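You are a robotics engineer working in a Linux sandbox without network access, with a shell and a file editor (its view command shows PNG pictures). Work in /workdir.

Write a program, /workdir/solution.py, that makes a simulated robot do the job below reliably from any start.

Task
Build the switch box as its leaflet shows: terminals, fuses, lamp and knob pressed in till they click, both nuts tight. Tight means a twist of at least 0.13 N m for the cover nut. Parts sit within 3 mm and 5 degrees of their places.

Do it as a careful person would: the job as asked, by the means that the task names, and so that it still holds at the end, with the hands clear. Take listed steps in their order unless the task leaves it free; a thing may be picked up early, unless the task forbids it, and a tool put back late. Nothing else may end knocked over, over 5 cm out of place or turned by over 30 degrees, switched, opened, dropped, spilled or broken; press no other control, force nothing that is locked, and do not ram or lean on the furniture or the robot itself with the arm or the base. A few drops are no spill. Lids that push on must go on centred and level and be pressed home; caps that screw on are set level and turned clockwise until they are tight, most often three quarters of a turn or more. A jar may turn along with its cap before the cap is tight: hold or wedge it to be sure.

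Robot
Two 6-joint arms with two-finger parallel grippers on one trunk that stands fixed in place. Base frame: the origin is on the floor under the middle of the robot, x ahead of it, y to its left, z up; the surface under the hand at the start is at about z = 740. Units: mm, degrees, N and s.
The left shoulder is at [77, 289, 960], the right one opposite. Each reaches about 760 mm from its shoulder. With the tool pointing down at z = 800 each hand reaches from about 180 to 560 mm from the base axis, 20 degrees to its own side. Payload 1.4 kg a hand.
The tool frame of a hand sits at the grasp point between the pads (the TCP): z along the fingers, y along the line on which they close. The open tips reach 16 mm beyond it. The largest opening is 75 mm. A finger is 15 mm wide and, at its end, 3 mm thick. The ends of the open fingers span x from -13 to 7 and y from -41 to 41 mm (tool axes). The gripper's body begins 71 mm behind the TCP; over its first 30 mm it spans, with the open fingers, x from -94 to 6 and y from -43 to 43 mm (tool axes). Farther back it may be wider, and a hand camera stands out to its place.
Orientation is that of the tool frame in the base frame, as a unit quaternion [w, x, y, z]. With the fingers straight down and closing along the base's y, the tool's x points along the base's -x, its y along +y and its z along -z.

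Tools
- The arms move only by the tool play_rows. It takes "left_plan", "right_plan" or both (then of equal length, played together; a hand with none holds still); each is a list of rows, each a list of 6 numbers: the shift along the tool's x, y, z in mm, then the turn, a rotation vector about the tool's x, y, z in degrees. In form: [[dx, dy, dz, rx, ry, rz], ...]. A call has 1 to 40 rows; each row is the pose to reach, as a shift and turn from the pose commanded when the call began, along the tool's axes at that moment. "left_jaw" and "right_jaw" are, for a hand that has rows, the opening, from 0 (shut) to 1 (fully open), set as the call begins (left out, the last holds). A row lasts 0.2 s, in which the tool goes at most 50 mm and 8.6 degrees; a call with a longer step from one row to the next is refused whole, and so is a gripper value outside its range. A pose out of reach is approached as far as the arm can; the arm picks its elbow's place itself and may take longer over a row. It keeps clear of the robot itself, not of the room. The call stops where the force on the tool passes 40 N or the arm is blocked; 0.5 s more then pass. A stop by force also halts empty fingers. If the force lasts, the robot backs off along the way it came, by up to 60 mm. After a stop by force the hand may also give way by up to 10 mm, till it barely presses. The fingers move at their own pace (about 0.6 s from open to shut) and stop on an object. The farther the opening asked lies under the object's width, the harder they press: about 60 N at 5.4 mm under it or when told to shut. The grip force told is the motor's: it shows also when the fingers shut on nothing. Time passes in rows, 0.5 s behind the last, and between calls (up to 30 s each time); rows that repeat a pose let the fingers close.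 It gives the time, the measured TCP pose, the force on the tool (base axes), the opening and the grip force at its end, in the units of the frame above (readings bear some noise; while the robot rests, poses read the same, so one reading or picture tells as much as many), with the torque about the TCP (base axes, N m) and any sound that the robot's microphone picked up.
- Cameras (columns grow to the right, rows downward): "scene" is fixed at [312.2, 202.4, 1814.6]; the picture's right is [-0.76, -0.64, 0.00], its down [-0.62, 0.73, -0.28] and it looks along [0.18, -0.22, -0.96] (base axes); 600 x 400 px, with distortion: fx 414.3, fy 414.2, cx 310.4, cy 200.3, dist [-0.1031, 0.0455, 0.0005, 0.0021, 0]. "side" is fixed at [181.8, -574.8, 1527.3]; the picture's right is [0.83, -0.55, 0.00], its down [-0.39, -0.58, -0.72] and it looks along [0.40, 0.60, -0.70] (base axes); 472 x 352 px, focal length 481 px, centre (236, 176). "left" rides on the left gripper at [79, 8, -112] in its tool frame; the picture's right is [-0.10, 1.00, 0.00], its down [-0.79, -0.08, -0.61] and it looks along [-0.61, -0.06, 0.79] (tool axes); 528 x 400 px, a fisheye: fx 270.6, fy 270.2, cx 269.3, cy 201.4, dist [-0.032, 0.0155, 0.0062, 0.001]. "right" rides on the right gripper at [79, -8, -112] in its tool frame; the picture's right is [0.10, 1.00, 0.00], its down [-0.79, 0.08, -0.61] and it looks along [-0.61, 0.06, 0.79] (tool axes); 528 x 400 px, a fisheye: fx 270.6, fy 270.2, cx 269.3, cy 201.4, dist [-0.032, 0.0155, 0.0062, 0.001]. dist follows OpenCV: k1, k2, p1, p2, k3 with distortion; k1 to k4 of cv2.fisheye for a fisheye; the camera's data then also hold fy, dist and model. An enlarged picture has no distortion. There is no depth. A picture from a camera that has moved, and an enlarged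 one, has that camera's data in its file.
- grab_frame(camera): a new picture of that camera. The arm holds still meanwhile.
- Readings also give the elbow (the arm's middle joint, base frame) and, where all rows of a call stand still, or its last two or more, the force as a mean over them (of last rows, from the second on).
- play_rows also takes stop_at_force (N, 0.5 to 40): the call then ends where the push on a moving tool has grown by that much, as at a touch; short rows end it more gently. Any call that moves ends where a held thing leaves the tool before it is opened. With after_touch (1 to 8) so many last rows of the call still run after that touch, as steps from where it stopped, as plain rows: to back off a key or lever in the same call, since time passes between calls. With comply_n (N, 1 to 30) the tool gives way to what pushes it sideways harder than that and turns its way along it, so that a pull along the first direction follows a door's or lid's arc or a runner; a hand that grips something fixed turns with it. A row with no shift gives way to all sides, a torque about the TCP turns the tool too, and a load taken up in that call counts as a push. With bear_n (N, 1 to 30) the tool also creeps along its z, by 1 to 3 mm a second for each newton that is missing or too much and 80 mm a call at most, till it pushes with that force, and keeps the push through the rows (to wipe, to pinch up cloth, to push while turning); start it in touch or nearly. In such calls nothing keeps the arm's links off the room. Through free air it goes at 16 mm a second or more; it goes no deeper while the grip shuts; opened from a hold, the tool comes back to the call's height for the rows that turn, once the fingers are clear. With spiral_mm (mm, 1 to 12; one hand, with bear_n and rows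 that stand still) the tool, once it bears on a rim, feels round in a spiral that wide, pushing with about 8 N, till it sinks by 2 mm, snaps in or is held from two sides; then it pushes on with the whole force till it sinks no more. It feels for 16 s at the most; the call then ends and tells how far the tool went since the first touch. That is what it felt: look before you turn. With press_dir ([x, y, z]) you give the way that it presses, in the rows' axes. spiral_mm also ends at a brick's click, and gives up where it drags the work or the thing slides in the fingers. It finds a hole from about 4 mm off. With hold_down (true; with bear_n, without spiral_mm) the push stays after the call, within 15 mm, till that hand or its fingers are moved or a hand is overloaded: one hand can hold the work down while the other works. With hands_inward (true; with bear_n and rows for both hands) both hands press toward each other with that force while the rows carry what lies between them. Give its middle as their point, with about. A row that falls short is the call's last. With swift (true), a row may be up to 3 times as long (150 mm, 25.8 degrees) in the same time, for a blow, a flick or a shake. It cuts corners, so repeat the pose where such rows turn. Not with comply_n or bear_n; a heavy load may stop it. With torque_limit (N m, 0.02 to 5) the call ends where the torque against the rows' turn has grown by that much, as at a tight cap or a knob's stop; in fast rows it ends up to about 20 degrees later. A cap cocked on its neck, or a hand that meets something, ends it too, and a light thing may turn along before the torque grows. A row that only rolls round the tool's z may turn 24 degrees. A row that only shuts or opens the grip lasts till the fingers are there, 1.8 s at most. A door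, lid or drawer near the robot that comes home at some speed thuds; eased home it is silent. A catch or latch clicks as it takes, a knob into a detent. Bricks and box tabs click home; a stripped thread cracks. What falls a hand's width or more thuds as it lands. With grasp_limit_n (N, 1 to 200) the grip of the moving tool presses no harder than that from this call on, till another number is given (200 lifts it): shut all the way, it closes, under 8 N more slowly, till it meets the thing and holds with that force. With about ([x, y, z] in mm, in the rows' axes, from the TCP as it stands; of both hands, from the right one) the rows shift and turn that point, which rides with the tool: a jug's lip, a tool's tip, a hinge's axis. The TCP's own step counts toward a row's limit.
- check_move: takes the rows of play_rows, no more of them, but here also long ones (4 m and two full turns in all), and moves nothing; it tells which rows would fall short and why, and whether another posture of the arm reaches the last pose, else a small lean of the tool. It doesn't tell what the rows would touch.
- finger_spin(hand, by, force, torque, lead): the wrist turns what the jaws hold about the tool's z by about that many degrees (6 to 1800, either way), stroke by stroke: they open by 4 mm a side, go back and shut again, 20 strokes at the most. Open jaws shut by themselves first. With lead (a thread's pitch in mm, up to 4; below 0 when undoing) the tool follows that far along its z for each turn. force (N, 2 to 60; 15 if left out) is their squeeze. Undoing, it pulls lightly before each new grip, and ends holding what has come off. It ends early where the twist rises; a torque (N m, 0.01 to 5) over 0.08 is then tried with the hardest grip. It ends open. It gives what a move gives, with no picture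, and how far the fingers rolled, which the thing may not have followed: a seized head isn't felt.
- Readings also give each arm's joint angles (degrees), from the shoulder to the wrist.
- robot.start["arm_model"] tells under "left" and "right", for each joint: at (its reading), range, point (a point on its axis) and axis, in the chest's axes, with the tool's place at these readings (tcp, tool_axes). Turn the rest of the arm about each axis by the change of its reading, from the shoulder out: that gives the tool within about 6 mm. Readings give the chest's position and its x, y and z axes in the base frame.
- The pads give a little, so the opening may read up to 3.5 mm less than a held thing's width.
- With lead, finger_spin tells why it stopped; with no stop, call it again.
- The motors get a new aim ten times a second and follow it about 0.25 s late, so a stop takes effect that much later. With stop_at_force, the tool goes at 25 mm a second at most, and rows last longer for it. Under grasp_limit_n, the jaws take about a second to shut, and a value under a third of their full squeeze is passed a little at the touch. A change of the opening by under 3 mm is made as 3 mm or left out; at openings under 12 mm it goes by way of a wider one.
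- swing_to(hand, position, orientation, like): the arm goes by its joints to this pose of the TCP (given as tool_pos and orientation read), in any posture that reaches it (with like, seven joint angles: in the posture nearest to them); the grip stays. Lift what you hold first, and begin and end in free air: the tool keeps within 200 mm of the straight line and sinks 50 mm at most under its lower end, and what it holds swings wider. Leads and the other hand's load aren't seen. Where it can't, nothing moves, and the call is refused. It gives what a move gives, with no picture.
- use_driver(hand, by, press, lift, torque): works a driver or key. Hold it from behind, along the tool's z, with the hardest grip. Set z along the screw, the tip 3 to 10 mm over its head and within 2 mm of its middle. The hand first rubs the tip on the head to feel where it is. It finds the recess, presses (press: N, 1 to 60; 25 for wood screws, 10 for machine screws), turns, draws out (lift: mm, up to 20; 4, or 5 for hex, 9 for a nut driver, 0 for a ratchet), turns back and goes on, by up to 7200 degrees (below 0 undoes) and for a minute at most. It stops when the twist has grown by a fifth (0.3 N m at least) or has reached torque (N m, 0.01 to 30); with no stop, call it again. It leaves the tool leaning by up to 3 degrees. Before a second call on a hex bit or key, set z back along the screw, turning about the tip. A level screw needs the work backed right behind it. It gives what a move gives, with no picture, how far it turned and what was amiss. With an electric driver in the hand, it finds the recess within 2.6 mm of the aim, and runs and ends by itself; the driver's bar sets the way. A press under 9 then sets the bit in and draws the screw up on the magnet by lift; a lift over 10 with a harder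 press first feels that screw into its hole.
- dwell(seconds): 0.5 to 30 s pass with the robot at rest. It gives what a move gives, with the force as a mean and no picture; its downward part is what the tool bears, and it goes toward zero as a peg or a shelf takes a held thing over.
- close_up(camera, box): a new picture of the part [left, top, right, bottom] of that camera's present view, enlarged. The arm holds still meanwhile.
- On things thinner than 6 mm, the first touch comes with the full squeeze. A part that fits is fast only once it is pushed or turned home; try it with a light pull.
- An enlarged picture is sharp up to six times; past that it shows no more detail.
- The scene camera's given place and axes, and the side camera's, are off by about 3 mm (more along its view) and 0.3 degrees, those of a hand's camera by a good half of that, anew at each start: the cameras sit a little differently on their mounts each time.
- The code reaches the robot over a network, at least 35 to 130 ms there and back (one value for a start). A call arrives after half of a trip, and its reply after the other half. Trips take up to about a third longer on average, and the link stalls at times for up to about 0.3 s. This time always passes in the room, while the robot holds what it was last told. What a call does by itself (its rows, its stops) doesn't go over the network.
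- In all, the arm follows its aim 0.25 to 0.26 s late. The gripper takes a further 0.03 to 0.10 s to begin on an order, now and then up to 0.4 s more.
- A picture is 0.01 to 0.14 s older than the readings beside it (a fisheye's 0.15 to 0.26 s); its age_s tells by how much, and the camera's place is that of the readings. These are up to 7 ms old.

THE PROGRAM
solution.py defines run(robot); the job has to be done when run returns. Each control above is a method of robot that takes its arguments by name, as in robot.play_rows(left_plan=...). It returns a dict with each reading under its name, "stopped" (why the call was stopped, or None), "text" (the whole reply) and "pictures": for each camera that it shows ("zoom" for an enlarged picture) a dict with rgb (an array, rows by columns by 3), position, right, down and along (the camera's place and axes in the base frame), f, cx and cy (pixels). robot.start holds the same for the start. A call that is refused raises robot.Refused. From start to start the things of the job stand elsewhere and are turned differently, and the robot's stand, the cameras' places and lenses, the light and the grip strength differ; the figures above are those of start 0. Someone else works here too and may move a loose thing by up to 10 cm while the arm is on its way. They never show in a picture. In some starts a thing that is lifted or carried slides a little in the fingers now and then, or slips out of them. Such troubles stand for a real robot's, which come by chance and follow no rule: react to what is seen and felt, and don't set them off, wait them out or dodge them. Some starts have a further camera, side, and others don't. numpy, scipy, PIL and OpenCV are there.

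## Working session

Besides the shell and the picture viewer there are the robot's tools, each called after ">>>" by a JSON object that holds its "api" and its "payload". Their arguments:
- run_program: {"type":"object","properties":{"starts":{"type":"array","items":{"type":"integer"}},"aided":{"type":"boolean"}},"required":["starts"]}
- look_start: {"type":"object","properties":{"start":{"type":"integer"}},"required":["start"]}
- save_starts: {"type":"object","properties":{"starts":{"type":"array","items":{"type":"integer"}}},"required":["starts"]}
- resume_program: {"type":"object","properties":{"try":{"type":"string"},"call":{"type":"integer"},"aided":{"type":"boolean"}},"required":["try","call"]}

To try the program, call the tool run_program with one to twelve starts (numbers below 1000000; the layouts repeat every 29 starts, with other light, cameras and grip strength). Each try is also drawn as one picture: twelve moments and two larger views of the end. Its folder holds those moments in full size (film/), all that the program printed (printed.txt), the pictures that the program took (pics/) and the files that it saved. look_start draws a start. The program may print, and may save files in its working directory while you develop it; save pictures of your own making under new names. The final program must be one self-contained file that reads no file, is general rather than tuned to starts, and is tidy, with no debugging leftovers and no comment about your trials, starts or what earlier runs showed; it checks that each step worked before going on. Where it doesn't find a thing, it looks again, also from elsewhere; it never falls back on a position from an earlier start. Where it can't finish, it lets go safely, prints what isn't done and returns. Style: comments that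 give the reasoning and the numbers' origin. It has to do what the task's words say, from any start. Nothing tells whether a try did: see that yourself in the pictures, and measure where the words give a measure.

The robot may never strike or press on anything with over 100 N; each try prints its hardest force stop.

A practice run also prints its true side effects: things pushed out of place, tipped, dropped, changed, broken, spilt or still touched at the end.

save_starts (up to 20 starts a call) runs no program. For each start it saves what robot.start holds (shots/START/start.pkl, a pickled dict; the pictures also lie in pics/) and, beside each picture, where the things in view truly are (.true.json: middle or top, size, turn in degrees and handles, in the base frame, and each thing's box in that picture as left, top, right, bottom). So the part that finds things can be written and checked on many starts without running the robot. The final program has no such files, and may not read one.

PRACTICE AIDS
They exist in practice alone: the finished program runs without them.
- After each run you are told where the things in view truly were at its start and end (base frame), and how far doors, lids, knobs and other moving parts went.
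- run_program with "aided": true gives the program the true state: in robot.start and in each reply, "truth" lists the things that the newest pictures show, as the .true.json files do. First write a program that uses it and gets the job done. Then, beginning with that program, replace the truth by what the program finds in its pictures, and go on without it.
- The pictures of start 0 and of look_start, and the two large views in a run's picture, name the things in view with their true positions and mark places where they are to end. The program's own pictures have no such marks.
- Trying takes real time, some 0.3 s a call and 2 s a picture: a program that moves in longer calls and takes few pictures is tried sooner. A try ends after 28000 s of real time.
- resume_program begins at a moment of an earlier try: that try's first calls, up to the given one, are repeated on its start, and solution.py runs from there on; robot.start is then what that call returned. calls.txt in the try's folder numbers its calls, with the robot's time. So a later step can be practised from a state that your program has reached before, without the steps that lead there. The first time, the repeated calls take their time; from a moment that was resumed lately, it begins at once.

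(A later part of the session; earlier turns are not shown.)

```bash
cd /workdir; cat lib/job.py; cat tmp/p2.py; cat exp/dev.py
```

```text
from hands import *

# ----------------------------------------------------------------------------------------------------
# The job
# ----------------------------------------------------------------------------------------------------


def leaflet():
    """The parts with their seats, in the leaflet's order. The heights follow from the shapes."""
    steps = [(Part(name + ' terminal', TERMINAL, tone), Seat((RAIL_X, y, 18.6), 'click', 8.2, 3, Y))
             for name, tone, y in zip(('green', 'blue', 'grey'), ('green', 'blue', 'pale'), SLOTS)]
    steps += [(Part('fuse carrier', FUSE, 'pale'), Seat((RAIL_X, y, 22.4), 'click', 9.3, 8.6)) for y in HOLDERS]
    # A hand's camera takes the grommet in its fingers for 0.3 mm nearer than it is.
    steps += [(Part('cable grommet', GROMMET, 'dark'), Seat((NOTCH_X - 0.3, y, 29.3), 'push', 21.3, 0, X, (0.45, 2.5, 1.2, 1.5), 7))
              for y in (NOTCH_Y, -NOTCH_Y)]
    steps += [(Part('cover panel', COVER, 'pale'), Seat((0, 0, COVER_TOP), 'push', 16, 0, within=(0.6, 2.5, 0.8, 0.35), gap=4.5))]
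    steps += [(Part('cover nut', NUT, 'brass'), Seat((0, y, 52.0), 'thread', 13.5, 6.1, within=(0.6, 3, 1.2, 3), gap=4.5))
              for y in STUDS]
    steps += [(Part('fluted knob', KNOB, 'dark'), Seat((*SHAFT, 53.7), 'click', 9.3, 3, within=(0.6, 2.5, 1.2, 3))),
              (Part('pilot lamp', LAMP, 'red'), Seat((*LAMP_HOLE, 44.8), 'click', 15.8, 3, within=(0.6, 2.5, 1.2, 3)))]
    return steps


def patch(x0, x1, y0, y1):
    """A grid of points on the board's level."""
    return np.array(list(itertools.product(np.linspace(x0, x1, 30), np.linspace(y0, y1, 50), [BOARD_TOP])))


class Job:
    def __init__(self, robot):
        self.robot, self.steps = robot, leaflet()
        self.bench = Bench([part for part, _ in self.steps])
        self.hands = {arm: Hand(arm, self.bench) for arm in (Arm(robot, side) for side in SIDE)}
        self.troubles = Mishap, Blocked, robot.Refused
        self.correction = np.eye(4)         # of the scene camera's place

    # Finding

    def overview(self):
        """An enlarged scene picture of the board and a margin, wide at its ends: a part may be moved by 100 mm."""
        (x, y), (dx, dy) = self.bench.board[:2, 3], BOARD_HALF
        view = scene_view(self.robot, patch(x - dx - 75, x + dx + 45, y - dy - 140, y + dy + 140), 5.5, 2.0)
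        view.T = self.correction @ view.T
        return view

    def glances(self):
        """Views of the room in the arms' reach: from the scene camera, then from the hands."""
        for _ in range(2):
            yield scene_view(self.robot, patch(330, 720, -300, 330), 2.5, 1.0)
        for arm in self.hands:
            arm.swing(ik(arm.hand, pointing((400, 60 * SIDE[arm.hand], BOARD_TOP + 250), lean=10)))
            view = arm.look(patch(400, 640, -230, 270))
            arm.swing(self.hands[arm].parked)
            yield view

    def find_board(self):
        """Finds the box and the board round it. The board's height corrects the scene camera's."""
        bench = self.bench
        for glance in self.glances():
            fit = locate(glance, BOX, shift((520, 20, BOARD_TOP)), 160)
            if fit.found > 0.45:
                bench.board = bench.box = fit.T
                view = self.overview()
                board = locate(view, GROUND, fit.T, 20, 8).T
                self.correction = shift(Z * (BOARD_TOP - board[2, 3]))
                bench.board, bench.box, view.T = self.correction @ board, self.correction @ board, self.correction @ view.T
                return view
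        raise Mishap('the box is not to be seen')

    def missing(self):
        return [part for part in self.bench.parts if part.T is None]

    def find_missing(self, view, spot, ghosts=()):
        """Looks for the missing parts in a view; for the cover, round a spot, on its rest or on the board."""
        bench = self.bench
        if bench.cover.T is None:
            fit = max((locate(view, COVER.shape, frame(bench.board[:3, :3], (*spot[:2], BOARD_TOP + z + COVER_TOP - RIM)), 120)
                       for z in (NEST_TOP, 0)), key=lambda fit: fit.found)
            bench.cover.T = fit.T if fit.found > 0.45 else None
        Finder(view, bench, [part for part in self.missing() if part is not bench.cover]).find(ghosts)
        trace('SURVEY missing', [p.name for p in self.missing()], view=view, items=[(p.kind.shape, p.T) for p in bench.parts if p.T is not None] + [(BOX, bench.box)])

    def survey(self, view=None):
        """Finds the box, the board and all loose parts anew with the scene camera. Both arms have to be parked."""
        bench, view = self.bench, view or self.overview()
        shape, T = bench.landmark()
        fit = locate(view, shape, T, 120)
        trace('survey box', fit.found, untwist(inv(T) @ fit.T))
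        if fit.found < 0.45:
            raise Mishap('the box is not to be seen')
        bench.move_box(T, fit.T)
        # Either the board has stayed, or it has taken the box along.
        bench.board = max((level_fit(view, GROUND, start) for start in (bench.board, bench.box)), key=lambda fit: fit.found).T
        trace('survey board', bench.board[:3, 3], rvec(bench.board))
        for part in bench.parts:
            part.T = part.T if part.seated else None
        self.find_missing(view, apply(bench.board, (*COVER_REST, 0)), bench.ghosts)

    def seek(self, last_seen=()):
        """Looks for what is still missing with the hands' cameras: where parts were last seen, then all over the board."""
        bench = self.bench
        grid = [(x, y, 0) for y in (-290, -100, 100, 290) for x in (-110, 70)]
        for spot in [*filter(bench.vacant, last_seen), *apply(bench.board, grid)]:
            if self.missing():
                self.find_missing(self.use(list(self.hands)[int(spot[1] < 0)]).look_over(spot, 125), spot)

    # Working

    def use(self, arm):
        """The hand of an arm, once the other one is out of its way."""
        for other, hand in self.hands.items():
            if other is not arm:
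                hand.park()
        return self.hands[arm]

    def plan(self, name, seat, failed):
        """The moves that bring a loose part of this name to a seat, the nearest one if it can be taken.

        Where none can be taken with room to spare, one is shoved into the open first."""
        bench, arms, plans = self.bench, list(self.hands), []
        parts = [part for part in bench.parts if part.name == name and not part.seated and part.T is not None]
        for part in sorted(parts, key=lambda part: norm((bench.box @ seat.T - part.T)[:3, 3])):
            plans.append(Planner(bench, arms, part).plan(seat, failed))
            trace('PLAN', name, plans[-1][0], [__import__('devtools').describe(move, bench.box) for move in plans[-1][1]])
            if plans[-1][0] < LAST_RESORT and part.misses < 2:
                return plans[-1][1]
        for part in parts:
            shove = part.kind is not COVER and part.shoves < 3 and best_shove(bench, arms, part)
            if shove:
                trace('PLAN shove', name, shove[0].hand, shove[1][:3, 3], shove[2][:3, 3], shove[1][:3, 2], shove[1][:3, 1])
                self.use(shove[0]).shove(part, *shove[1:])
                raise Mishap('the %s had to be shoved into the open' % name)
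        if not any(moves for _, moves in plans):
            bench.ghosts += [(part.kind, part.T[:3, 3]) for part in parts]      # the hands' cameras are to see if it is so
            raise Mishap('no %s is %s' % (name, 'in reach' if parts else 'to be seen'))
        return min(plans, key=lambda plan: plan[0])[1]

    def recover(self):
        """Clears the hands away and finds everything anew."""
        for hand in self.hands.values():
            hand.withdraw()
        last_seen = [part.T[:3, 3] for part in self.bench.parts if part.T is not None]
        self.survey()
        self.seek(last_seen)

    def install(self, name, seat):
        """Brings a part to a seat, makes it fast and sees that it is home. Goes on from wherever a mishap leaves it."""
        move, troubled, failed_holds, failed_turns = None, False, [], []
        self.bench.ghosts.clear()
        for _ in range(15):
            failed = failed_holds
            try:
                if troubled:
                    self.recover()
                    troubled = False
                if not (move and move.part.seated):
                    for move in self.plan(name, seat, failed):
                        hand = self.use(move.arm)
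                        if not hand.pick(move.part, move):
                            break
                        if not move.last:
                            hand.lay(move)
                    if not hand.part:
                        continue
                    hand.insert(seat, move)
                if seat.fastening == 'thread':
                    # The grasp that has brought a nut may be a poor one for turning it.
                    failed = failed_turns
                    move = [move, *Planner(self.bench, list(self.hands), move.part).plan(seat, failed)[1]][-1]
                    trace('PLAN turning', __import__('devtools').describe(move, self.bench.box))
                return self.finish(seat, move)
            except self.troubles as trouble:
                print('%s: %s' % (name, trouble))
                trace('TROUBLE', name, trouble)
                troubled = True
                failed += [(move.arm, move.index)] if move else []
        return False

    def finish(self, seat, move):
        """Works on a seated part till it is fast and a picture shows it home. Returns whether the job can go on."""
        part, heights = move.part, []
        for repeat in range(9):
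            heights.append(self.use(move.arm).inspect(part, seat, move, repeat))
            # A click may have gone unheard: short of it a part stands 1 mm or more too high, which several pictures tell.
            silent = seat.fastening == 'click' and len(heights) > 2 and np.median(heights) < 0.7
            part.done = part.fast and heights[-1] < 2 or silent
            if part.done:
                break
            if seat.fastening == 'thread':
                part.fast = False
                self.use(move.arm).screw(part, seat, move, heights[-1])
            elif push := best_push(self.bench, list(self.hands), part):
                self.use(push[0]).push(part, seat, push[1], heights[-1])
        return part.done or part.fast

    def prepare(self):
        for arm, hand in self.hands.items():
            arm.swing(hand.parked)
        self.survey(self.find_board())
        for hand in self.hands.values():
            if not self.use(hand.arm).calibrate():
                raise Mishap('the %s hand does not find the box' % hand.arm.hand)
        self.seek()

    def do(self):
        self.prepare()
        for part, seat in self.steps:
            checkpoint(self, part.name)
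            if not self.install(part.name, seat):
                return


def run(robot):
    job = Job(robot)
    try:
        job.do()
    except job.troubles as trouble:
        print(trouble)
    for hand in job.hands.values():
        try:
            hand.withdraw()
        except job.troubles as trouble:
            print(trouble)
    undone = [part.name for part in job.bench.parts if not part.done]
    print('Not done: ' + ', '.join(undone) if undone else 'The switch box is built.')
"""Plans the whole job offline on the stored benches."""
import sys,time;sys.path.insert(0,'/workdir/lib')
from devtools import *
from job import *
import tracing
B=pickle.load(open('/workdir/tmp/benches.pkl','rb'))
def shove(self,part,a,b):
    d=(b-a)[:3,3];part.shoves+=1;part.T=shift(unit(d)*(norm(d)-45))@part.T
Hand.shove=shove;Hand.park=lambda s:0
class R(FakeRobot): Refused=KeyError
for i in [int(a) for a in sys.argv[1:] if a.isdigit()] or range(29):
    j=Job(R(i));b=j.bench
    if i in B: b.board,b.box,ps=B[i]
    else: tb=truth_bench(truth_of(i));b.board=b.box=tb.box;ps=[(p.name,p.T) for p in tb.parts]
    ps=list(ps)
    for p in b.parts:
        k=[n for n,(name,T) in enumerate(ps) if name==p.name][0];p.T=ps.pop(k)[1]
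    out=[];tot=0;t0=time.time()
    for p,seat in j.steps:
        t=time.time()
        pl=None
        for _ in range(4):
            try: pl=j.plan(p.name,seat,[]);break
            except Mishap as e: out.append(f'  {e}')
        if not pl: continue
        tot+=len(pl);worst=max(max(m.costs[0],m.costs[1]-(0 if not m.last else .6)) for m in pl)
        extra=''
        if seat.fastening=='thread': e=j.hands[pl[-1].arm].stroke_ends(seat,pl[-1]);extra=f' stroke {e[0]-e[1]:.0f}'
        if '-v' in sys.argv or len(pl)>3 or worst>0.9 or extra and e[0]-e[1]<100: out.append(f"   {p.name[:8]} {time.time()-t:.1f}s "+' | '.join(describe(m,b.box) for m in pl)+extra)
        q=pl[0].part;q.T=b.box@seat.T;q.seated=True
    print(i,'moves',tot,f'{time.time()-t0:.0f}s',*['\n'+o for o in out],flush=True)
import sys;sys.path.insert(0,'/workdir/snap')
import job,hands,tracing,numpy as np
from tracing import *
RESUME=None      # (run folder, call)
NUTS=True
HIDE=False
NOCLICK=False
DROP=0
STOP=0
def truth(name):
    t=S['robot'].truth
    if not t: return ''
    t=t if isinstance(t,list) else t['things']
    return [(x['centre'],x['foot_top_z'],x['yaw'],x['tilt']) for x in t if x['name'] in (name,'switch box') and x['centre'][2]>768 and abs(x['centre'][0]-520)<70]
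insp=hands.Hand.inspect
def inspect(self,part,seat,move,r=0):
    h=insp(self,part,seat,move,r);trace('   truth',truth(part.name));return h
hands.Hand.inspect=inspect
if not NUTS:
    fin=job.Job.finish
    def finish(self,seat,move):
        if seat.fastening!='thread': return fin(self,seat,move)
        self.use(move.arm).inspect(move.part,seat,move);move.part.done=True;return True
    job.Job.finish=finish
if NOCLICK:
    ph=hands.Hand.press_home
    def press_home(self,seat,home,point):
        if self.part and seat.fastening=='click': self.press(home,point,3)
        else: ph(self,seat,home,point)
    hands.Hand.press_home=press_home
if HIDE:
    seek=job.Job.seek
    def hidden(self):
        job.Job.seek=seek;old=[p.T for p in self.bench.parts]
        for p in self.bench.parts:
            if p is not self.bench.cover: p.T=None
        seek(self)
        for p,T in zip(self.bench.parts,old): trace('HAND-FOUND',p.name,None if p.T is None else p.T[:3,3],T[:3,3]);p.T=T
    job.Job.seek=hidden
if DROP:
    import arm as A
    play0=A.Arm.play;H=[];D=dict(n=0,rng=None)
    init0=hands.Hand.__init__
    def init(self,a,b): init0(self,a,b);H.append(self)
    hands.Hand.__init__=init
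    def play(self,aims,opening=None,**o):
        h=[h for h in H if h.arm is self][0]
        if D['rng'] is None: D['rng']=np.random.default_rng(int(abs(self.robot.start['left_tool_pos'][0])*1000))
        if h.part and not h.part.seated and opening is None and self.opening>5 and h.part.kind is not hands.COVER and D['n']<6 and D['rng'].random()<DROP:
            k=D['rng'].integers(len(aims))+1;D['n']+=1
            play0(self,aims[:k]);play0(self,[self.aim],h.width+8);play0(self,[self.aim]*2,0)
            trace('DROPPED',h.part.name,(hands.inv(h.bench.box)@self.tool()@h.grip)[:3,3])
            raise A.Blocked('the held thing left the tool')
        play0(self,aims,opening,**o)
    A.Arm.play=play
if STOP:
    import arm as A,inspect as I
    play1=A.Arm.play;HH=[];DD=dict(n=0,rng=None,seen={})
    init1=hands.Hand.__init__
    def init2(self,a,b): init1(self,a,b);HH.append(self)
    hands.Hand.__init__=init2
    def play2(self,aims,opening=None,**o):
        if DD['rng'] is None: DD['rng']=np.random.default_rng(int(abs(self.robot.start['left_tool_pos'][0])*1000))
        st=[(f.function,f.lineno) for f in I.stack(0)[1:] if f.filename.endswith('hands.py')]
        names=[n for n,_ in st];key=tuple(st)
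        p=STOP*(3 if opening==0 else 1)/(1+DD['seen'].get(key,0))**0.5*(0.2**DD['seen'].get(('hit',key),0))
        DD['seen'][key]=DD['seen'].get(key,0)+1
        if st and 'travel' not in names and 'withdraw' not in names and DD['n']<14 and DD['rng'].random()<p:
            k=DD['rng'].integers(len(aims))+1;DD['n']+=1;DD['seen'][('hit',key)]=1
            play1(self,aims[:k],opening,**o);self.aim_known=False
            trace('TROUBLE injected',st[::-1],k,len(aims),self.opening)
            raise A.Blocked('injected stop in %s'%'/'.join(names[::-1]))
        play1(self,aims,opening,**o)
    A.Arm.play=play2
def run(robot):
    if not RESUME: return job.run(Counting(robot))
    j=restore(robot,*RESUME);j.troubles=job.Mishap,job.Blocked,robot.Refused
    n=sum(p.done for p in j.bench.parts);j.steps=j.steps[len(j.steps)-12+n:];j.prepare=lambda:None
    job.Job,J=(lambda robot:j),job.Job
    tracing.checkpoint0=tracing.checkpoint
    def ck(o,tag):
        job.Job=J;p=o.__dict__.pop('prepare',None);tracing.checkpoint(o,tag)
    job.checkpoint=ck
    job.run(S['robot'])
```

```bash
cd /workdir; cat lib/arm.py; nproc
```

```text
from vision import *

# ----------------------------------------------------------------------------------------------------
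# An arm: moving its soft, sticky joints, and knowing where its tool truly is
# ----------------------------------------------------------------------------------------------------

# These were measured on the arms. A sliding joint trails its aim by LEAD (rows: going down, going up),
# and by LAG seconds of its speed; a joint at rest starts only when the aim leads by KICK more, and it
# comes to rest within about SCATTER of where it should.
LEAD = np.array([[-0.33, -1.45, -0.85, -0.75, -0.68, -0.55], [0.3, 1.15, 0.6, 0.7, 0.65, 0.55]])
KICK = np.array([0.03, 0.35, 0.25, 0.15, 0.2, 0.15])
SCATTER = np.array([0.09, 0.2, 0.25, 0.18, 0.1, 0.1])
LAG = np.array([0, 0, 0, 0.13, 0.13, 0.1])
STIFFNESS = np.array([80, 78, 76, 10, 10, 10.0])        # N m a radian
FLEX = 0.13                                             # mm that the tool seems to sink for each N it pushes
BACKLASH = 0.17                                         # play between a motor and its link, to each side
ROW_TIME, ROW_SHIFT, ROW_TURN, MOST_ROWS = 0.2, 48.0, 8.3, 40
FULL_OPENING = 75.0

# How the true tool differs from the readings: each unknown's usual value and its deviation, as measured on the arms.
UNKNOWNS = {'offset': ([0] * 6, [3.0] * 6),             # of the joints' zeros
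            'sag': ([0, 0.04, 0.06, 0.33, 0.88, 0], [0.01, 0.05, 0.06, 0.15, 0.25, 0.01]),      # for each N m of weight
            'slack': ([-0.2, -0.1, -0.04, -0.04, -0.1, -0.07], [0.08, 0.06, 0.06, 0.06, 0.1, 0.1]),
            'stand': ([0, 0, 0, 0, -1, 0], [20, 20, 20, 0.3, 0.5, 0.15]),       # against the box as first seen
            'local': ([0] * 6, [0.5, 0.5, 0.5, 0.1, 0.1, 0.1]),                 # what is left; it fades as the arm moves
            'mount': ([0] * 6, [1.8, 1.8, 3, 0.25, 0.2, 0.2])}                  # of the camera on the gripper
OFFSET, SAG, SLACK, STAND, LOCAL, MOUNT = (slice(6 * i, 6 * i + 6) for i in range(6))
USUAL, DEVIATION = np.hstack([np.array(pair, float) for pair in UNKNOWNS.values()])


class Blocked(Exception):
    """The robot stopped a move by itself."""


def read_pose(reply, hand):
    w, x, y, z = reply[hand + '_orientation']
    return frame(Rotation.from_quat([x, y, z, w]).as_matrix(), reply[hand + '_tool_pos'])


class Arm:
    def __init__(self, robot, hand):
        self.robot, self.hand = robot, hand
        self.lens = robot.start['pictures'][hand]
        self.mount = inv(read_pose(robot.start, hand)) @ camera_frame(self.lens)
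        self.lead = LEAD.copy()
        self.x, self.P = USUAL.copy(), np.diag(DEVIATION ** 2)
        self.q, self.slack, self.sounds, self.load = None, np.zeros(6), [], (0, None)
        self.take(robot.start)
        self.aim, self.aim_known, self.told_to_shut = self.q.copy(), False, False
        # The errors add up so that, in the first posture, the fingertips are within some 5 mm of where they are read.
        H = self.slopes(lambda x: self.tool(x=x)[:3, 3])
        gain = self.P @ H.T @ np.linalg.inv(H @ self.P @ H.T + 5 ** 2 * np.eye(3))
        self.x, self.P = self.x + gain @ (fk(hand, self.q) - self.tool())[:3, 3], self.P - gain @ H @ self.P

    # Readings

    def take(self, reply):
        """Takes in a reply's readings. The joints are read to 0.1 degrees; the tool's place is finer."""
        j, m = reply[self.hand + '_joint angles'], SIDE[self.hand]
        q = np.array([-m * j[0], j[1], j[3], j[4], m * (j[5] - 90), m * j[6]])
        J = jacobian(self.hand, q)[:3]
        q = q + J.T @ np.linalg.solve(J @ J.T + 9 * np.eye(3), reply[self.hand + '_tool_pos'] - fk(self.hand, q)[:3, 3])
        if self.q is not None:
            self.slack = np.clip(self.slack + (q - self.q) / BACKLASH, -1, 1)
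            kept = np.exp(-norm(jacobian(self.hand, q) @ (q - self.q) * [1, 1, 1, 4, 4, 4]) / 250)
            self.x[LOCAL] *= kept
            self.P[LOCAL] *= kept
            self.P[:, LOCAL] *= kept
            self.P[LOCAL, LOCAL] += np.diag((1 - kept ** 2) * DEVIATION[LOCAL] ** 2)
        self.q, self.reply = q, reply
        self.opening, self.squeeze = reply[self.hand + '_gripper_width'], reply[self.hand + '_gripper_force']
        self.force, self.torque = np.array(reply[self.hand + '_force']), np.array(reply[self.hand + '_wrist_torque'])
        self.sounds += [line for line in reply['text'].splitlines() if line.startswith('heard')]

    def errors(self, q, x):
        return x[OFFSET] + x[SAG] * weight_torques(self.hand, q) + x[SLACK] * self.slack

    def tool(self, q=None, x=None):
        """The true pose of the tool at the joint readings q."""
        q, x = self.q if q is None else q, self.x if x is None else x
        return self.stand(x) @ fk(self.hand, q + self.errors(q, x)) @ twist(x[LOCAL])

    def stand(self, x):
        return shift(x[STAND][:3]) @ turn(x[STAND][3:], BASE[self.hand])

    def camera(self, q=None, x=None):
        return self.tool(q, x) @ self.mount @ twist((self.x if x is None else x)[MOUNT])

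    def joints(self, T):
        """The joint readings at which the tool truly is at T. For an array of poses the sag is taken as now."""
        q = ik(self.hand, inv(self.stand(self.x)) @ T @ inv(twist(self.x[LOCAL])))
        return q - self.errors(q - self.errors(q, self.x) if q.ndim == 1 else self.q, self.x)

    def slopes(self, function):
        """How a function of the unknowns changes with each of them."""
        here = function(self.x)
        return np.array([(function(self.x + 0.01 * e) - here) / 0.01 for e in np.eye(len(self.x))]).T

    def room(self, T):
        """The joints' room at the tool poses T. The elbow may truly be straighter than it reads."""
        return np.min([joint_room(self.joints(T)), joint_room(ik(self.hand, T) * [0, 0, 1, 0, 0, 0]), trunk_room(T)], axis=0)

    def lifted(self, T, height):
        """The pose so high over T, leaning outward by as much as it takes to keep the joints' room."""
        axis = unit(np.cross(T[:3, 3] - BASE[self.hand], Z))
        poses = shift(Z * height) @ np.array([turn(axis * lean, T[:3, 3]) for lean in np.linspace(0, height / 8, 8)]) @ T
        return poses[np.minimum(self.room(poses), min(self.room(T), 8)).argmax()]

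    # Seeing

    def look(self, points, margin=0):
        """An enlarged picture that shows these points, and spans at least `margin` pixels to each side."""
        box = zoom_box(self.lens, apply(inv(self.camera()), points), margin)
        picture = self.robot.close_up(camera=self.hand, box=box)['pictures']['zoom']
        return View(picture, self.camera(), [(gripper_shape(round(self.opening)), self.tool(), 1.5)])

    def learn(self, view, shape, T, on_hand=False, play=0.15):
        """Corrects the arm's errors by a shape whose pose is known, in the room or on the hand (a Kalman step).

        The shape may have so many mm of `play` on the level. Returns the pose that it is seen in, if it is."""
        def seen(x):
            return inv(self.mount @ twist(x[MOUNT]) if on_hand else self.camera(x=x)) @ T
        back, before = inv(seen(self.x)), self.x.copy()
        H = self.slopes(lambda x: untwist(back @ seen(x)))
        spread = H @ self.P @ H.T + np.diag([play, play, 0.15, 0.06, 0.06, 0.4 * play]) ** 2
        prior = view.T @ seen(self.x)
        doubt = 2.5 * np.sqrt(np.diag(spread))
        reach, swivel = norm(doubt[:3]) * view.f / norm(seen(self.x)[:3, 3]), int(doubt[3:].max() / 2)
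        starts = search(view, shape, prior, min(reach, 130), 2 * np.arange(-swivel, swivel + 1), 4) if reach > 12 else [prior]
        fit = max((Fit([view], shape, start, spread, prior=prior) for start in starts), key=lambda f: f.found)
        trace('learn', self.hand, len(starts), fit.count, fit.found, fit.strain, fit.change, view=view, items=[(shape, fit.T)])
        if fit.found < 0.45 or fit.count < 40 or fit.strain > 60:
            return None
        gain = self.P @ H.T @ np.linalg.inv(spread)
        for _ in range(3):
            self.x = before + gain @ (fit.change - untwist(back @ seen(self.x)) + H @ (self.x - before))
        self.P -= gain @ (spread - fit.spread) @ gain.T
        return self.camera() @ inv(view.T) @ fit.T

    # Moving

    def play(self, aims, opening=None, **options):
        """Plays a list of joint aims as rows, splitting steps that are too long for a row."""
        poses = [fk(self.hand, self.aim)]
        for a, b in zip([self.aim, *aims], aims):
            step = untwist(inv(poses[-1]) @ fk(self.hand, b))
            n = int(1.05 * max(norm(step[:3]) / ROW_SHIFT, norm(step[3:]) / ROW_TURN) / (3 if 'swift' in options else 1)) + 1
            poses += [fk(self.hand, a + (b - a) * (i + 1) / n) for i in range(n)]
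        if opening is not None:
            options[self.hand + '_jaw'] = float(np.clip(opening / FULL_OPENING, 0, 1))
            self.told_to_shut = opening == 0
        self.aim = np.array(aims[-1])
        while len(poses) > 1:
            # A call's rows turn by less than half a turn, so that their rotation vectors run on smoothly.
            rows = (untwist(inv(poses[0]) @ T) for T in poses[1:1 + MOST_ROWS])
            rows = [row.tolist() for row in itertools.takewhile(lambda row: norm(row[3:]) < 155, rows)]
            poses = poses[len(rows):]
            self.take(self.robot.play_rows(**{self.hand + '_plan': rows}, **options))
            trace('    play', self.hand[0], len(rows), self.q, self.aim - self.q, self.force, self.opening, self.reply['stopped'] or '')
            if self.reply['stopped']:
                self.aim, self.aim_known = self.q.copy(), False
                raise Blocked(self.reply['stopped'])

    def swing(self, q):
        """A move by the robot's own planner, after which the aim is known exactly."""
        T = fk(self.hand, q)
        x, y, z, w = Rotation.from_matrix(T[:3, :3]).as_quat()
        self.take(self.robot.swing_to(hand=self.hand, position=T[:3, 3].tolist(), orientation=[w, x, y, z]))
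        self.aim, self.aim_known = np.array(q), not self.reply['stopped']

    def bearing(self, q):
        """How far the joints' aims have to lead to bear the load in the hand."""
        weight, middle = self.load
        return self.loading(Z * weight, middle, q=q) if weight else np.zeros(6)

    def leading(self, path):
        """The aims that take the joints along a path (a point a row), with friction, lag and load allowed for."""
        lead = np.clip(self.aim - self.q - self.bearing(self.q), *self.lead)
        aims, last, sense = [], self.q, np.zeros(6)
        for q in path:
            moves = np.abs(q - last) > 0.08
            now = np.where(moves, np.sign(q - last), sense)
            lead = np.where(moves, np.where(q > last, *self.lead[::-1]), lead)
            aims.append(np.where(moves, q, last) + lead + moves * (q - last) * LAG / ROW_TIME
                        + (now != sense) * now * KICK / 2 + self.bearing(q))
            last, sense = np.where(moves, q, last), now
        return aims

    def follow(self, path, opening=None, rests=3, **options):
        """Goes along a path of joint readings. Three rows of rest let the arm stand still in the next picture."""
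        before, path = self.q, list(path) + [path[-1]] * rests
        self.play(self.leading(path), opening, **options)
        # A joint that has slid some way shows its friction.
        lead, slid = self.aim - self.q - self.bearing(self.q), self.q - before
        for k, sense in enumerate((-1, 1)):
            shows = (sense * slid > 2) & (np.abs(lead - self.lead[k]) < 0.6) & (rests == 3)
            self.lead[k] += 0.12 * shows * (lead - self.lead[k])
        trace('  lead', np.where(np.abs(slid) > 2, lead, np.nan), self.load[0])

    def line(self, T, speed=40.0):
        """The path that takes the tool straight to T, at `speed` mm a second and slower toward its end."""
        here = self.tool()
        step = untwist(inv(here) @ T)
        n = int(max(norm(step[:3]), 5 * norm(step[3:])) / speed / ROW_TIME * 1.3) + 1
        return [self.joints(between(here, T, np.sin(np.pi / 2 * (i + 1) / n))) for i in range(n)]

    def go(self, T, speed=40.0, opening=None, rests=3):
        self.follow(self.line(T, speed), opening, rests)

    def miss(self, T, point=(0, 0, 0)):
        """What is missing till the tool is at T: the shift of a point of it and the turn, in the base's axes."""
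        here = self.tool()
        return np.r_[apply(T, point) - apply(here, point), rvec(T @ inv(here))]

    def settle(self, T, point=(0, 0, 0), within=(0.7, 2.0, 1.2, 1.2), tries=5):
        """Trims the tool's pose till a point of it is `within` T: sideways, in height, in lean and in turn.

        A joint lands only roughly where it is sent, so each trim moves just those joints that gain by it.
        The sideways miss is taken as it will be once the shoulder has made up for the miss in height.
        Returns the miss that is left, in multiples of `within`."""
        kicks = np.array([KICK, KICK])      # going down, going up
        for attempt in range(tries + 1):
            J = jacobian(self.hand, self.q, point)
            measure = np.eye(6)
            measure[:2, 2] = -J[:2, 1] / J[2, 1]
            measure /= np.array(within)[[0, 0, 1, 2, 2, 3], None]
            miss = measure @ self.miss(T, point)
            trace('  settle', attempt, miss)
            worst = max(norm(miss[:2]), abs(miss[2]), norm(miss[3:5]), abs(miss[5]))
            if worst < 1 + 0.08 * attempt or attempt == tries:
                return worst
            best = (np.inf, None)
            for used in np.array(list(itertools.product((0, 1), repeat=6))[1:]):
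                A = measure @ J * used
                step = np.linalg.solve(A.T @ A + 0.15 * np.eye(6), A.T @ miss)
                left = norm(miss - A @ step) ** 2 + ((A * SCATTER) ** 2).sum()
                best = min(best, (left, step), key=lambda option: option[0])
            step, sense, before = best[1], np.sign(best[1]), self.q
            aim = self.slack_aim() + step + sense * self.friction()
            self.play([aim + sense * np.where(sense > 0, *kicks[::-1]), aim, aim])
            # A joint that bears much weight sticks harder, so its kick grows till it moves.
            went, size = sense * (self.q - before), np.abs(step)
            more = 0.3 * (went < 0.3 * size - 0.02) - 0.2 * (went > size + 0.25)
            kicks = np.clip(kicks + more * [sense < 0, sense > 0], KICK, 1)
            trace('   trim', step, self.q - before)

    def slack_aim(self):
        """The aim at which no joint strains against its friction, so that none creeps."""
        return self.q + self.lead.mean(axis=0) + self.bearing(self.q)

    def friction(self):
        return np.ptp(self.lead, axis=0) / 2

    def raised(self, T, point, height):
        """The pose from which the shoulder alone lowers a point of the tool by `height` to where it is at T."""
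        q = self.joints(T)
        return self.tool(q + np.eye(6)[1] * height / jacobian(self.hand, q, point)[2, 1])

    def lowering(self, height, point):
        """Aims that lower a point of the tool by the shoulder alone: the other joints stick, and add no error."""
        step = -height / jacobian(self.hand, self.q, point)[2, 1]
        return [self.slack_aim() + np.eye(6)[1] * (self.friction() + share * step) for share in (0.5, 0.8, 1, 1, 1)]

    def loading(self, force, point=(0, 0, 0), torque=(0, 0, 0), q=None):
        """How far the joints' aims have to lead for the tool to push with `force` at a point and to twist."""
        J = jacobian(self.hand, self.q if q is None else q, point)
        return np.degrees((np.degrees(J[:3]).T @ force / 1000 + J[3:].T @ torque) / STIFFNESS)

    def pressing(self, T, point, force):
        """The aim at which the tool, being at T, pushes down through one of its points with `force`."""
        return self.slack_aim() + self.joints(T) - self.q + self.loading(-Z * force, point) + np.eye(6)[1] * self.friction()

    def ramp(self, aim, rows):
        self.play([*np.linspace(self.aim, aim, rows + 1)[1:], aim])

    def pulse(self, force, point):
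        """Pushes down by `force` harder for half a second. Kept up, so long a lead of the aim counts as a blocked arm."""
        self.play([self.aim + self.loading(-Z * force, point)] * 3 + [self.aim] * 2)

    def jaws(self, opening, **options):
        self.play([self.aim], opening, **options)
2
```

```bash
cd /workdir; head -30 tmp/p2_v5.txt; echo ...; head -30 tmp/p2_B.txt; wc -l tmp/p2_v5.txt tmp/p2_B.txt
```

```text
0 moves 18 19s 
   green te 6.3s r w40 d4.0 BD0>BD0 (0.0,0.0)@-131,-30,7 | r w40 d1.5 BD35>CD55 (0.0,0.0)@-131,-30,14 | l w40 d10.0 CD0>BD0 (0.0,0.0) 
   blue ter 3.1s l w40 d1.5 CD45>BD45 (0.2,0.0)@-131,-30,14 | l w40 d4.0 BD0>BD0 (0.0,0.1) 
   grey ter 2.1s r w40 d1.5 CD45>BD45 (0.2,0.0)@-131,-30,14 | l w40 d1.5 CD25>CD25 (0.0,0.4) 
   fuse car 1.2s r w42 d1.5 CD40>CD40 (0.1,0.0)@-131,-290,9 | r w42 d1.5 BD35>CD55 (0.0,1.4) 
   fuse car 1.1s r w42 d1.5 CD50>BD40 (0.0,0.1)@34,-235,16 | r w18 d1.5 CD30>CD30 (0.0,0.3) 
   cable gr 0.2s l w13 d10.0 CD15>CD15 (0.0,0.0) 
   cable gr 0.1s r w13 d10.0 CD15>CD15 (0.0,0.0) 
   cover pa 0.1s l w60 d10.0 CD25>CD25 (0.0,0.1) 
   cover nu 1.4s l w21 d4.0 CD10>CD10 (0.0,0.0) stroke 160 
   cover nu 0.8s r w21 d1.5 CD35>CD35 (0.0,0.3) stroke 128 
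   fluted k 2.2s r w27 d1.5 CD30>CD30 (0.0,0.1) 
   pilot la 0.1s r w18 d4.0 CD20>CD20 (0.0,0.1)
1 moves 18 26s 
   green te 2.5s r w40 d1.5 CD45>BD45 (0.2,0.0)@-130,-110,14 | l w40 d10.0 CD35>CD35 (0.0,0.1) 
   blue ter 10.1s r w40 d4.0 CD5>CD5 (0.0,0.0)@-130,-190,7 | r w40 d1.5 BD35>CD55 (0.0,0.0)@-130,-110,14 | l w40 d1.5 CD40>CD40 (0.0,0.2) 
   grey ter 6.1s r w40 d1.5 CD45>CD45 (0.2,0.2)@-130,-110,7 | r w40 d1.5 BD35>CD55 (0.0,0.0)@-130,-110,14 | l w40 d1.5 CD25>CD25 (0.0,0.4) 
   fuse car 1.4s r w42 d4.0 CD25>CD25 (0.1,0.0)@-130,-190,9 | r w42 d1.5 BD35>CD55 (0.0,1.4) 
   fuse car 0.6s r w18 d1.5 CD25>CD25 (0.1,0.2) 
   cable gr 0.1s l w13 d10.0 CD15>CD15 (0.0,0.0) 
   cable gr 0.1s r w13 d10.0 CD15>CD15 (0.0,0.0) 
   cover pa 0.0s l w60 d10.0 CD25>CD25 (0.0,0.1) 
   cover nu 1.1s l w21 d1.5 BD5>CD45 (0.0,0.3) stroke 160 
   cover nu 0.9s r w21 d4.0 CD20>CD20 (0.0,0.2) stroke 128 
   fluted k 2.6s r w27 d1.5 CD25>CD25 (0.0,0.1) 
   pilot la 0.1s r w18 d4.0 BD5>BD5 (0.0,0.0)
2 moves 20 20s 
   green te 2.4s r w40 d1.5 CD50>BD40 (1.0,0.0)@-91,110,14 | r w40 d7.0 BD10>BD10 (0.0,0.0) 
   blue ter 5.2s r w40 d4.0 CD0>CD0 (0.0,0.0)@-91,110,7 | r w40 d1.5 BD35>CD55 (0.0,0.0)@-50,-290,14 | r w40 d7.0 CD30>CD30 (0.0,0.4) 
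   grey ter 3.7s r w40 d1.5 CD50>BD40 (0.2,0.0)@-90,-190,14 | r w40 d7.0 CD30>CD30 (0.0,0.5) 
...
0 moves 18 20s 
   green te 8.4s r w40 d4.0 BD0>BD0 (0.0,0.0)@-131,-30,7 | r w40 d1.5 BD35>CD55 (0.0,0.0)@-131,-30,14 | l w40 d10.0 CD0>BD0 (0.0,0.0) 
   blue ter 3.0s l w40 d1.5 CD45>BD45 (0.2,0.0)@-131,-30,14 | l w40 d4.0 BD0>BD0 (0.0,0.1) 
   grey ter 2.0s r w40 d1.5 CD45>BD45 (0.2,0.0)@-131,-30,14 | l w40 d1.5 CD25>CD25 (0.0,0.4) 
   fuse car 1.2s r w42 d1.5 CD40>CD40 (0.1,0.0)@-131,-290,9 | r w42 d1.5 BD35>CD55 (0.0,1.4) 
   fuse car 1.0s r w42 d1.5 CD50>BD40 (0.0,0.1)@34,-235,16 | r w18 d1.5 CD30>CD30 (0.0,0.3) 
   cable gr 0.2s l w13 d10.0 CD15>CD15 (0.0,0.0) 
   cable gr 0.1s r w13 d10.0 CD15>CD15 (0.0,0.0) 
   cover pa 0.1s l w60 d10.0 CD25>CD25 (0.0,0.1) 
   cover nu 1.3s l w21 d4.0 CD10>CD10 (0.0,0.0) stroke 160 
   cover nu 0.8s r w21 d1.5 CD35>CD35 (0.0,0.3) stroke 128 
   fluted k 2.1s r w27 d1.5 CD30>CD30 (0.0,0.1) 
   pilot la 0.1s r w18 d4.0 CD20>CD20 (0.0,0.1)
1 moves 18 25s 
   green te 2.4s r w40 d1.5 CD45>BD45 (0.2,0.0)@-130,-110,14 | l w40 d10.0 CD35>CD35 (0.0,0.1) 
   blue ter 9.1s r w40 d4.0 CD5>CD5 (0.0,0.0)@-130,-190,7 | r w40 d1.5 BD35>CD55 (0.0,0.0)@-130,-110,14 | l w40 d1.5 CD40>CD40 (0.0,0.2) 
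   grey ter 6.0s r w40 d1.5 CD45>CD45 (0.2,0.2)@-130,-110,7 | r w40 d1.5 BD35>CD55 (0.0,0.0)@-130,-110,14 | l w40 d1.5 CD25>CD25 (0.0,0.4) 
   fuse car 1.3s r w42 d4.0 CD25>CD25 (0.1,0.0)@-130,-190,9 | r w42 d1.5 BD35>CD55 (0.0,1.4) 
   fuse car 0.6s r w18 d1.5 CD25>CD25 (0.1,0.2) 
   cable gr 0.1s l w13 d10.0 CD15>CD15 (0.0,0.0) 
   cable gr 0.1s r w13 d10.0 CD15>CD15 (0.0,0.0) 
   cover pa 0.0s l w60 d10.0 CD25>CD25 (0.0,0.1) 
   cover nu 1.1s l w21 d1.5 BD5>CD45 (0.0,0.3) stroke 160 
   cover nu 1.0s r w21 d4.0 CD20>CD20 (0.0,0.2) stroke 128 
   fluted k 2.7s r w27 d1.5 CD25>CD25 (0.0,0.1) 
   pilot la 0.1s r w18 d4.0 BD5>BD5 (0.0,0.0)
2 moves 20 25s 
   green te 2.4s r w40 d1.5 CD50>BD40 (1.0,0.0)@-91,110,14 | r w40 d7.0 BD10>BD10 (0.0,0.0) 
   blue ter 8.4s r w40 d4.0 CD0>CD0 (0.0,0.0)@-91,110,7 | r w40 d1.5 BD35>CD55 (0.0,0.0)@-50,-290,14 | r w40 d7.0 CD30>CD30 (0.0,0.4) 
   grey ter 4.2s r w40 d1.5 CD50>BD40 (0.2,0.0)@-90,-190,14 | r w40 d7.0 CD30>CD30 (0.0,0.5) 
  381 tmp/p2_v5.txt
  381 tmp/p2_B.txt
  762 total
```

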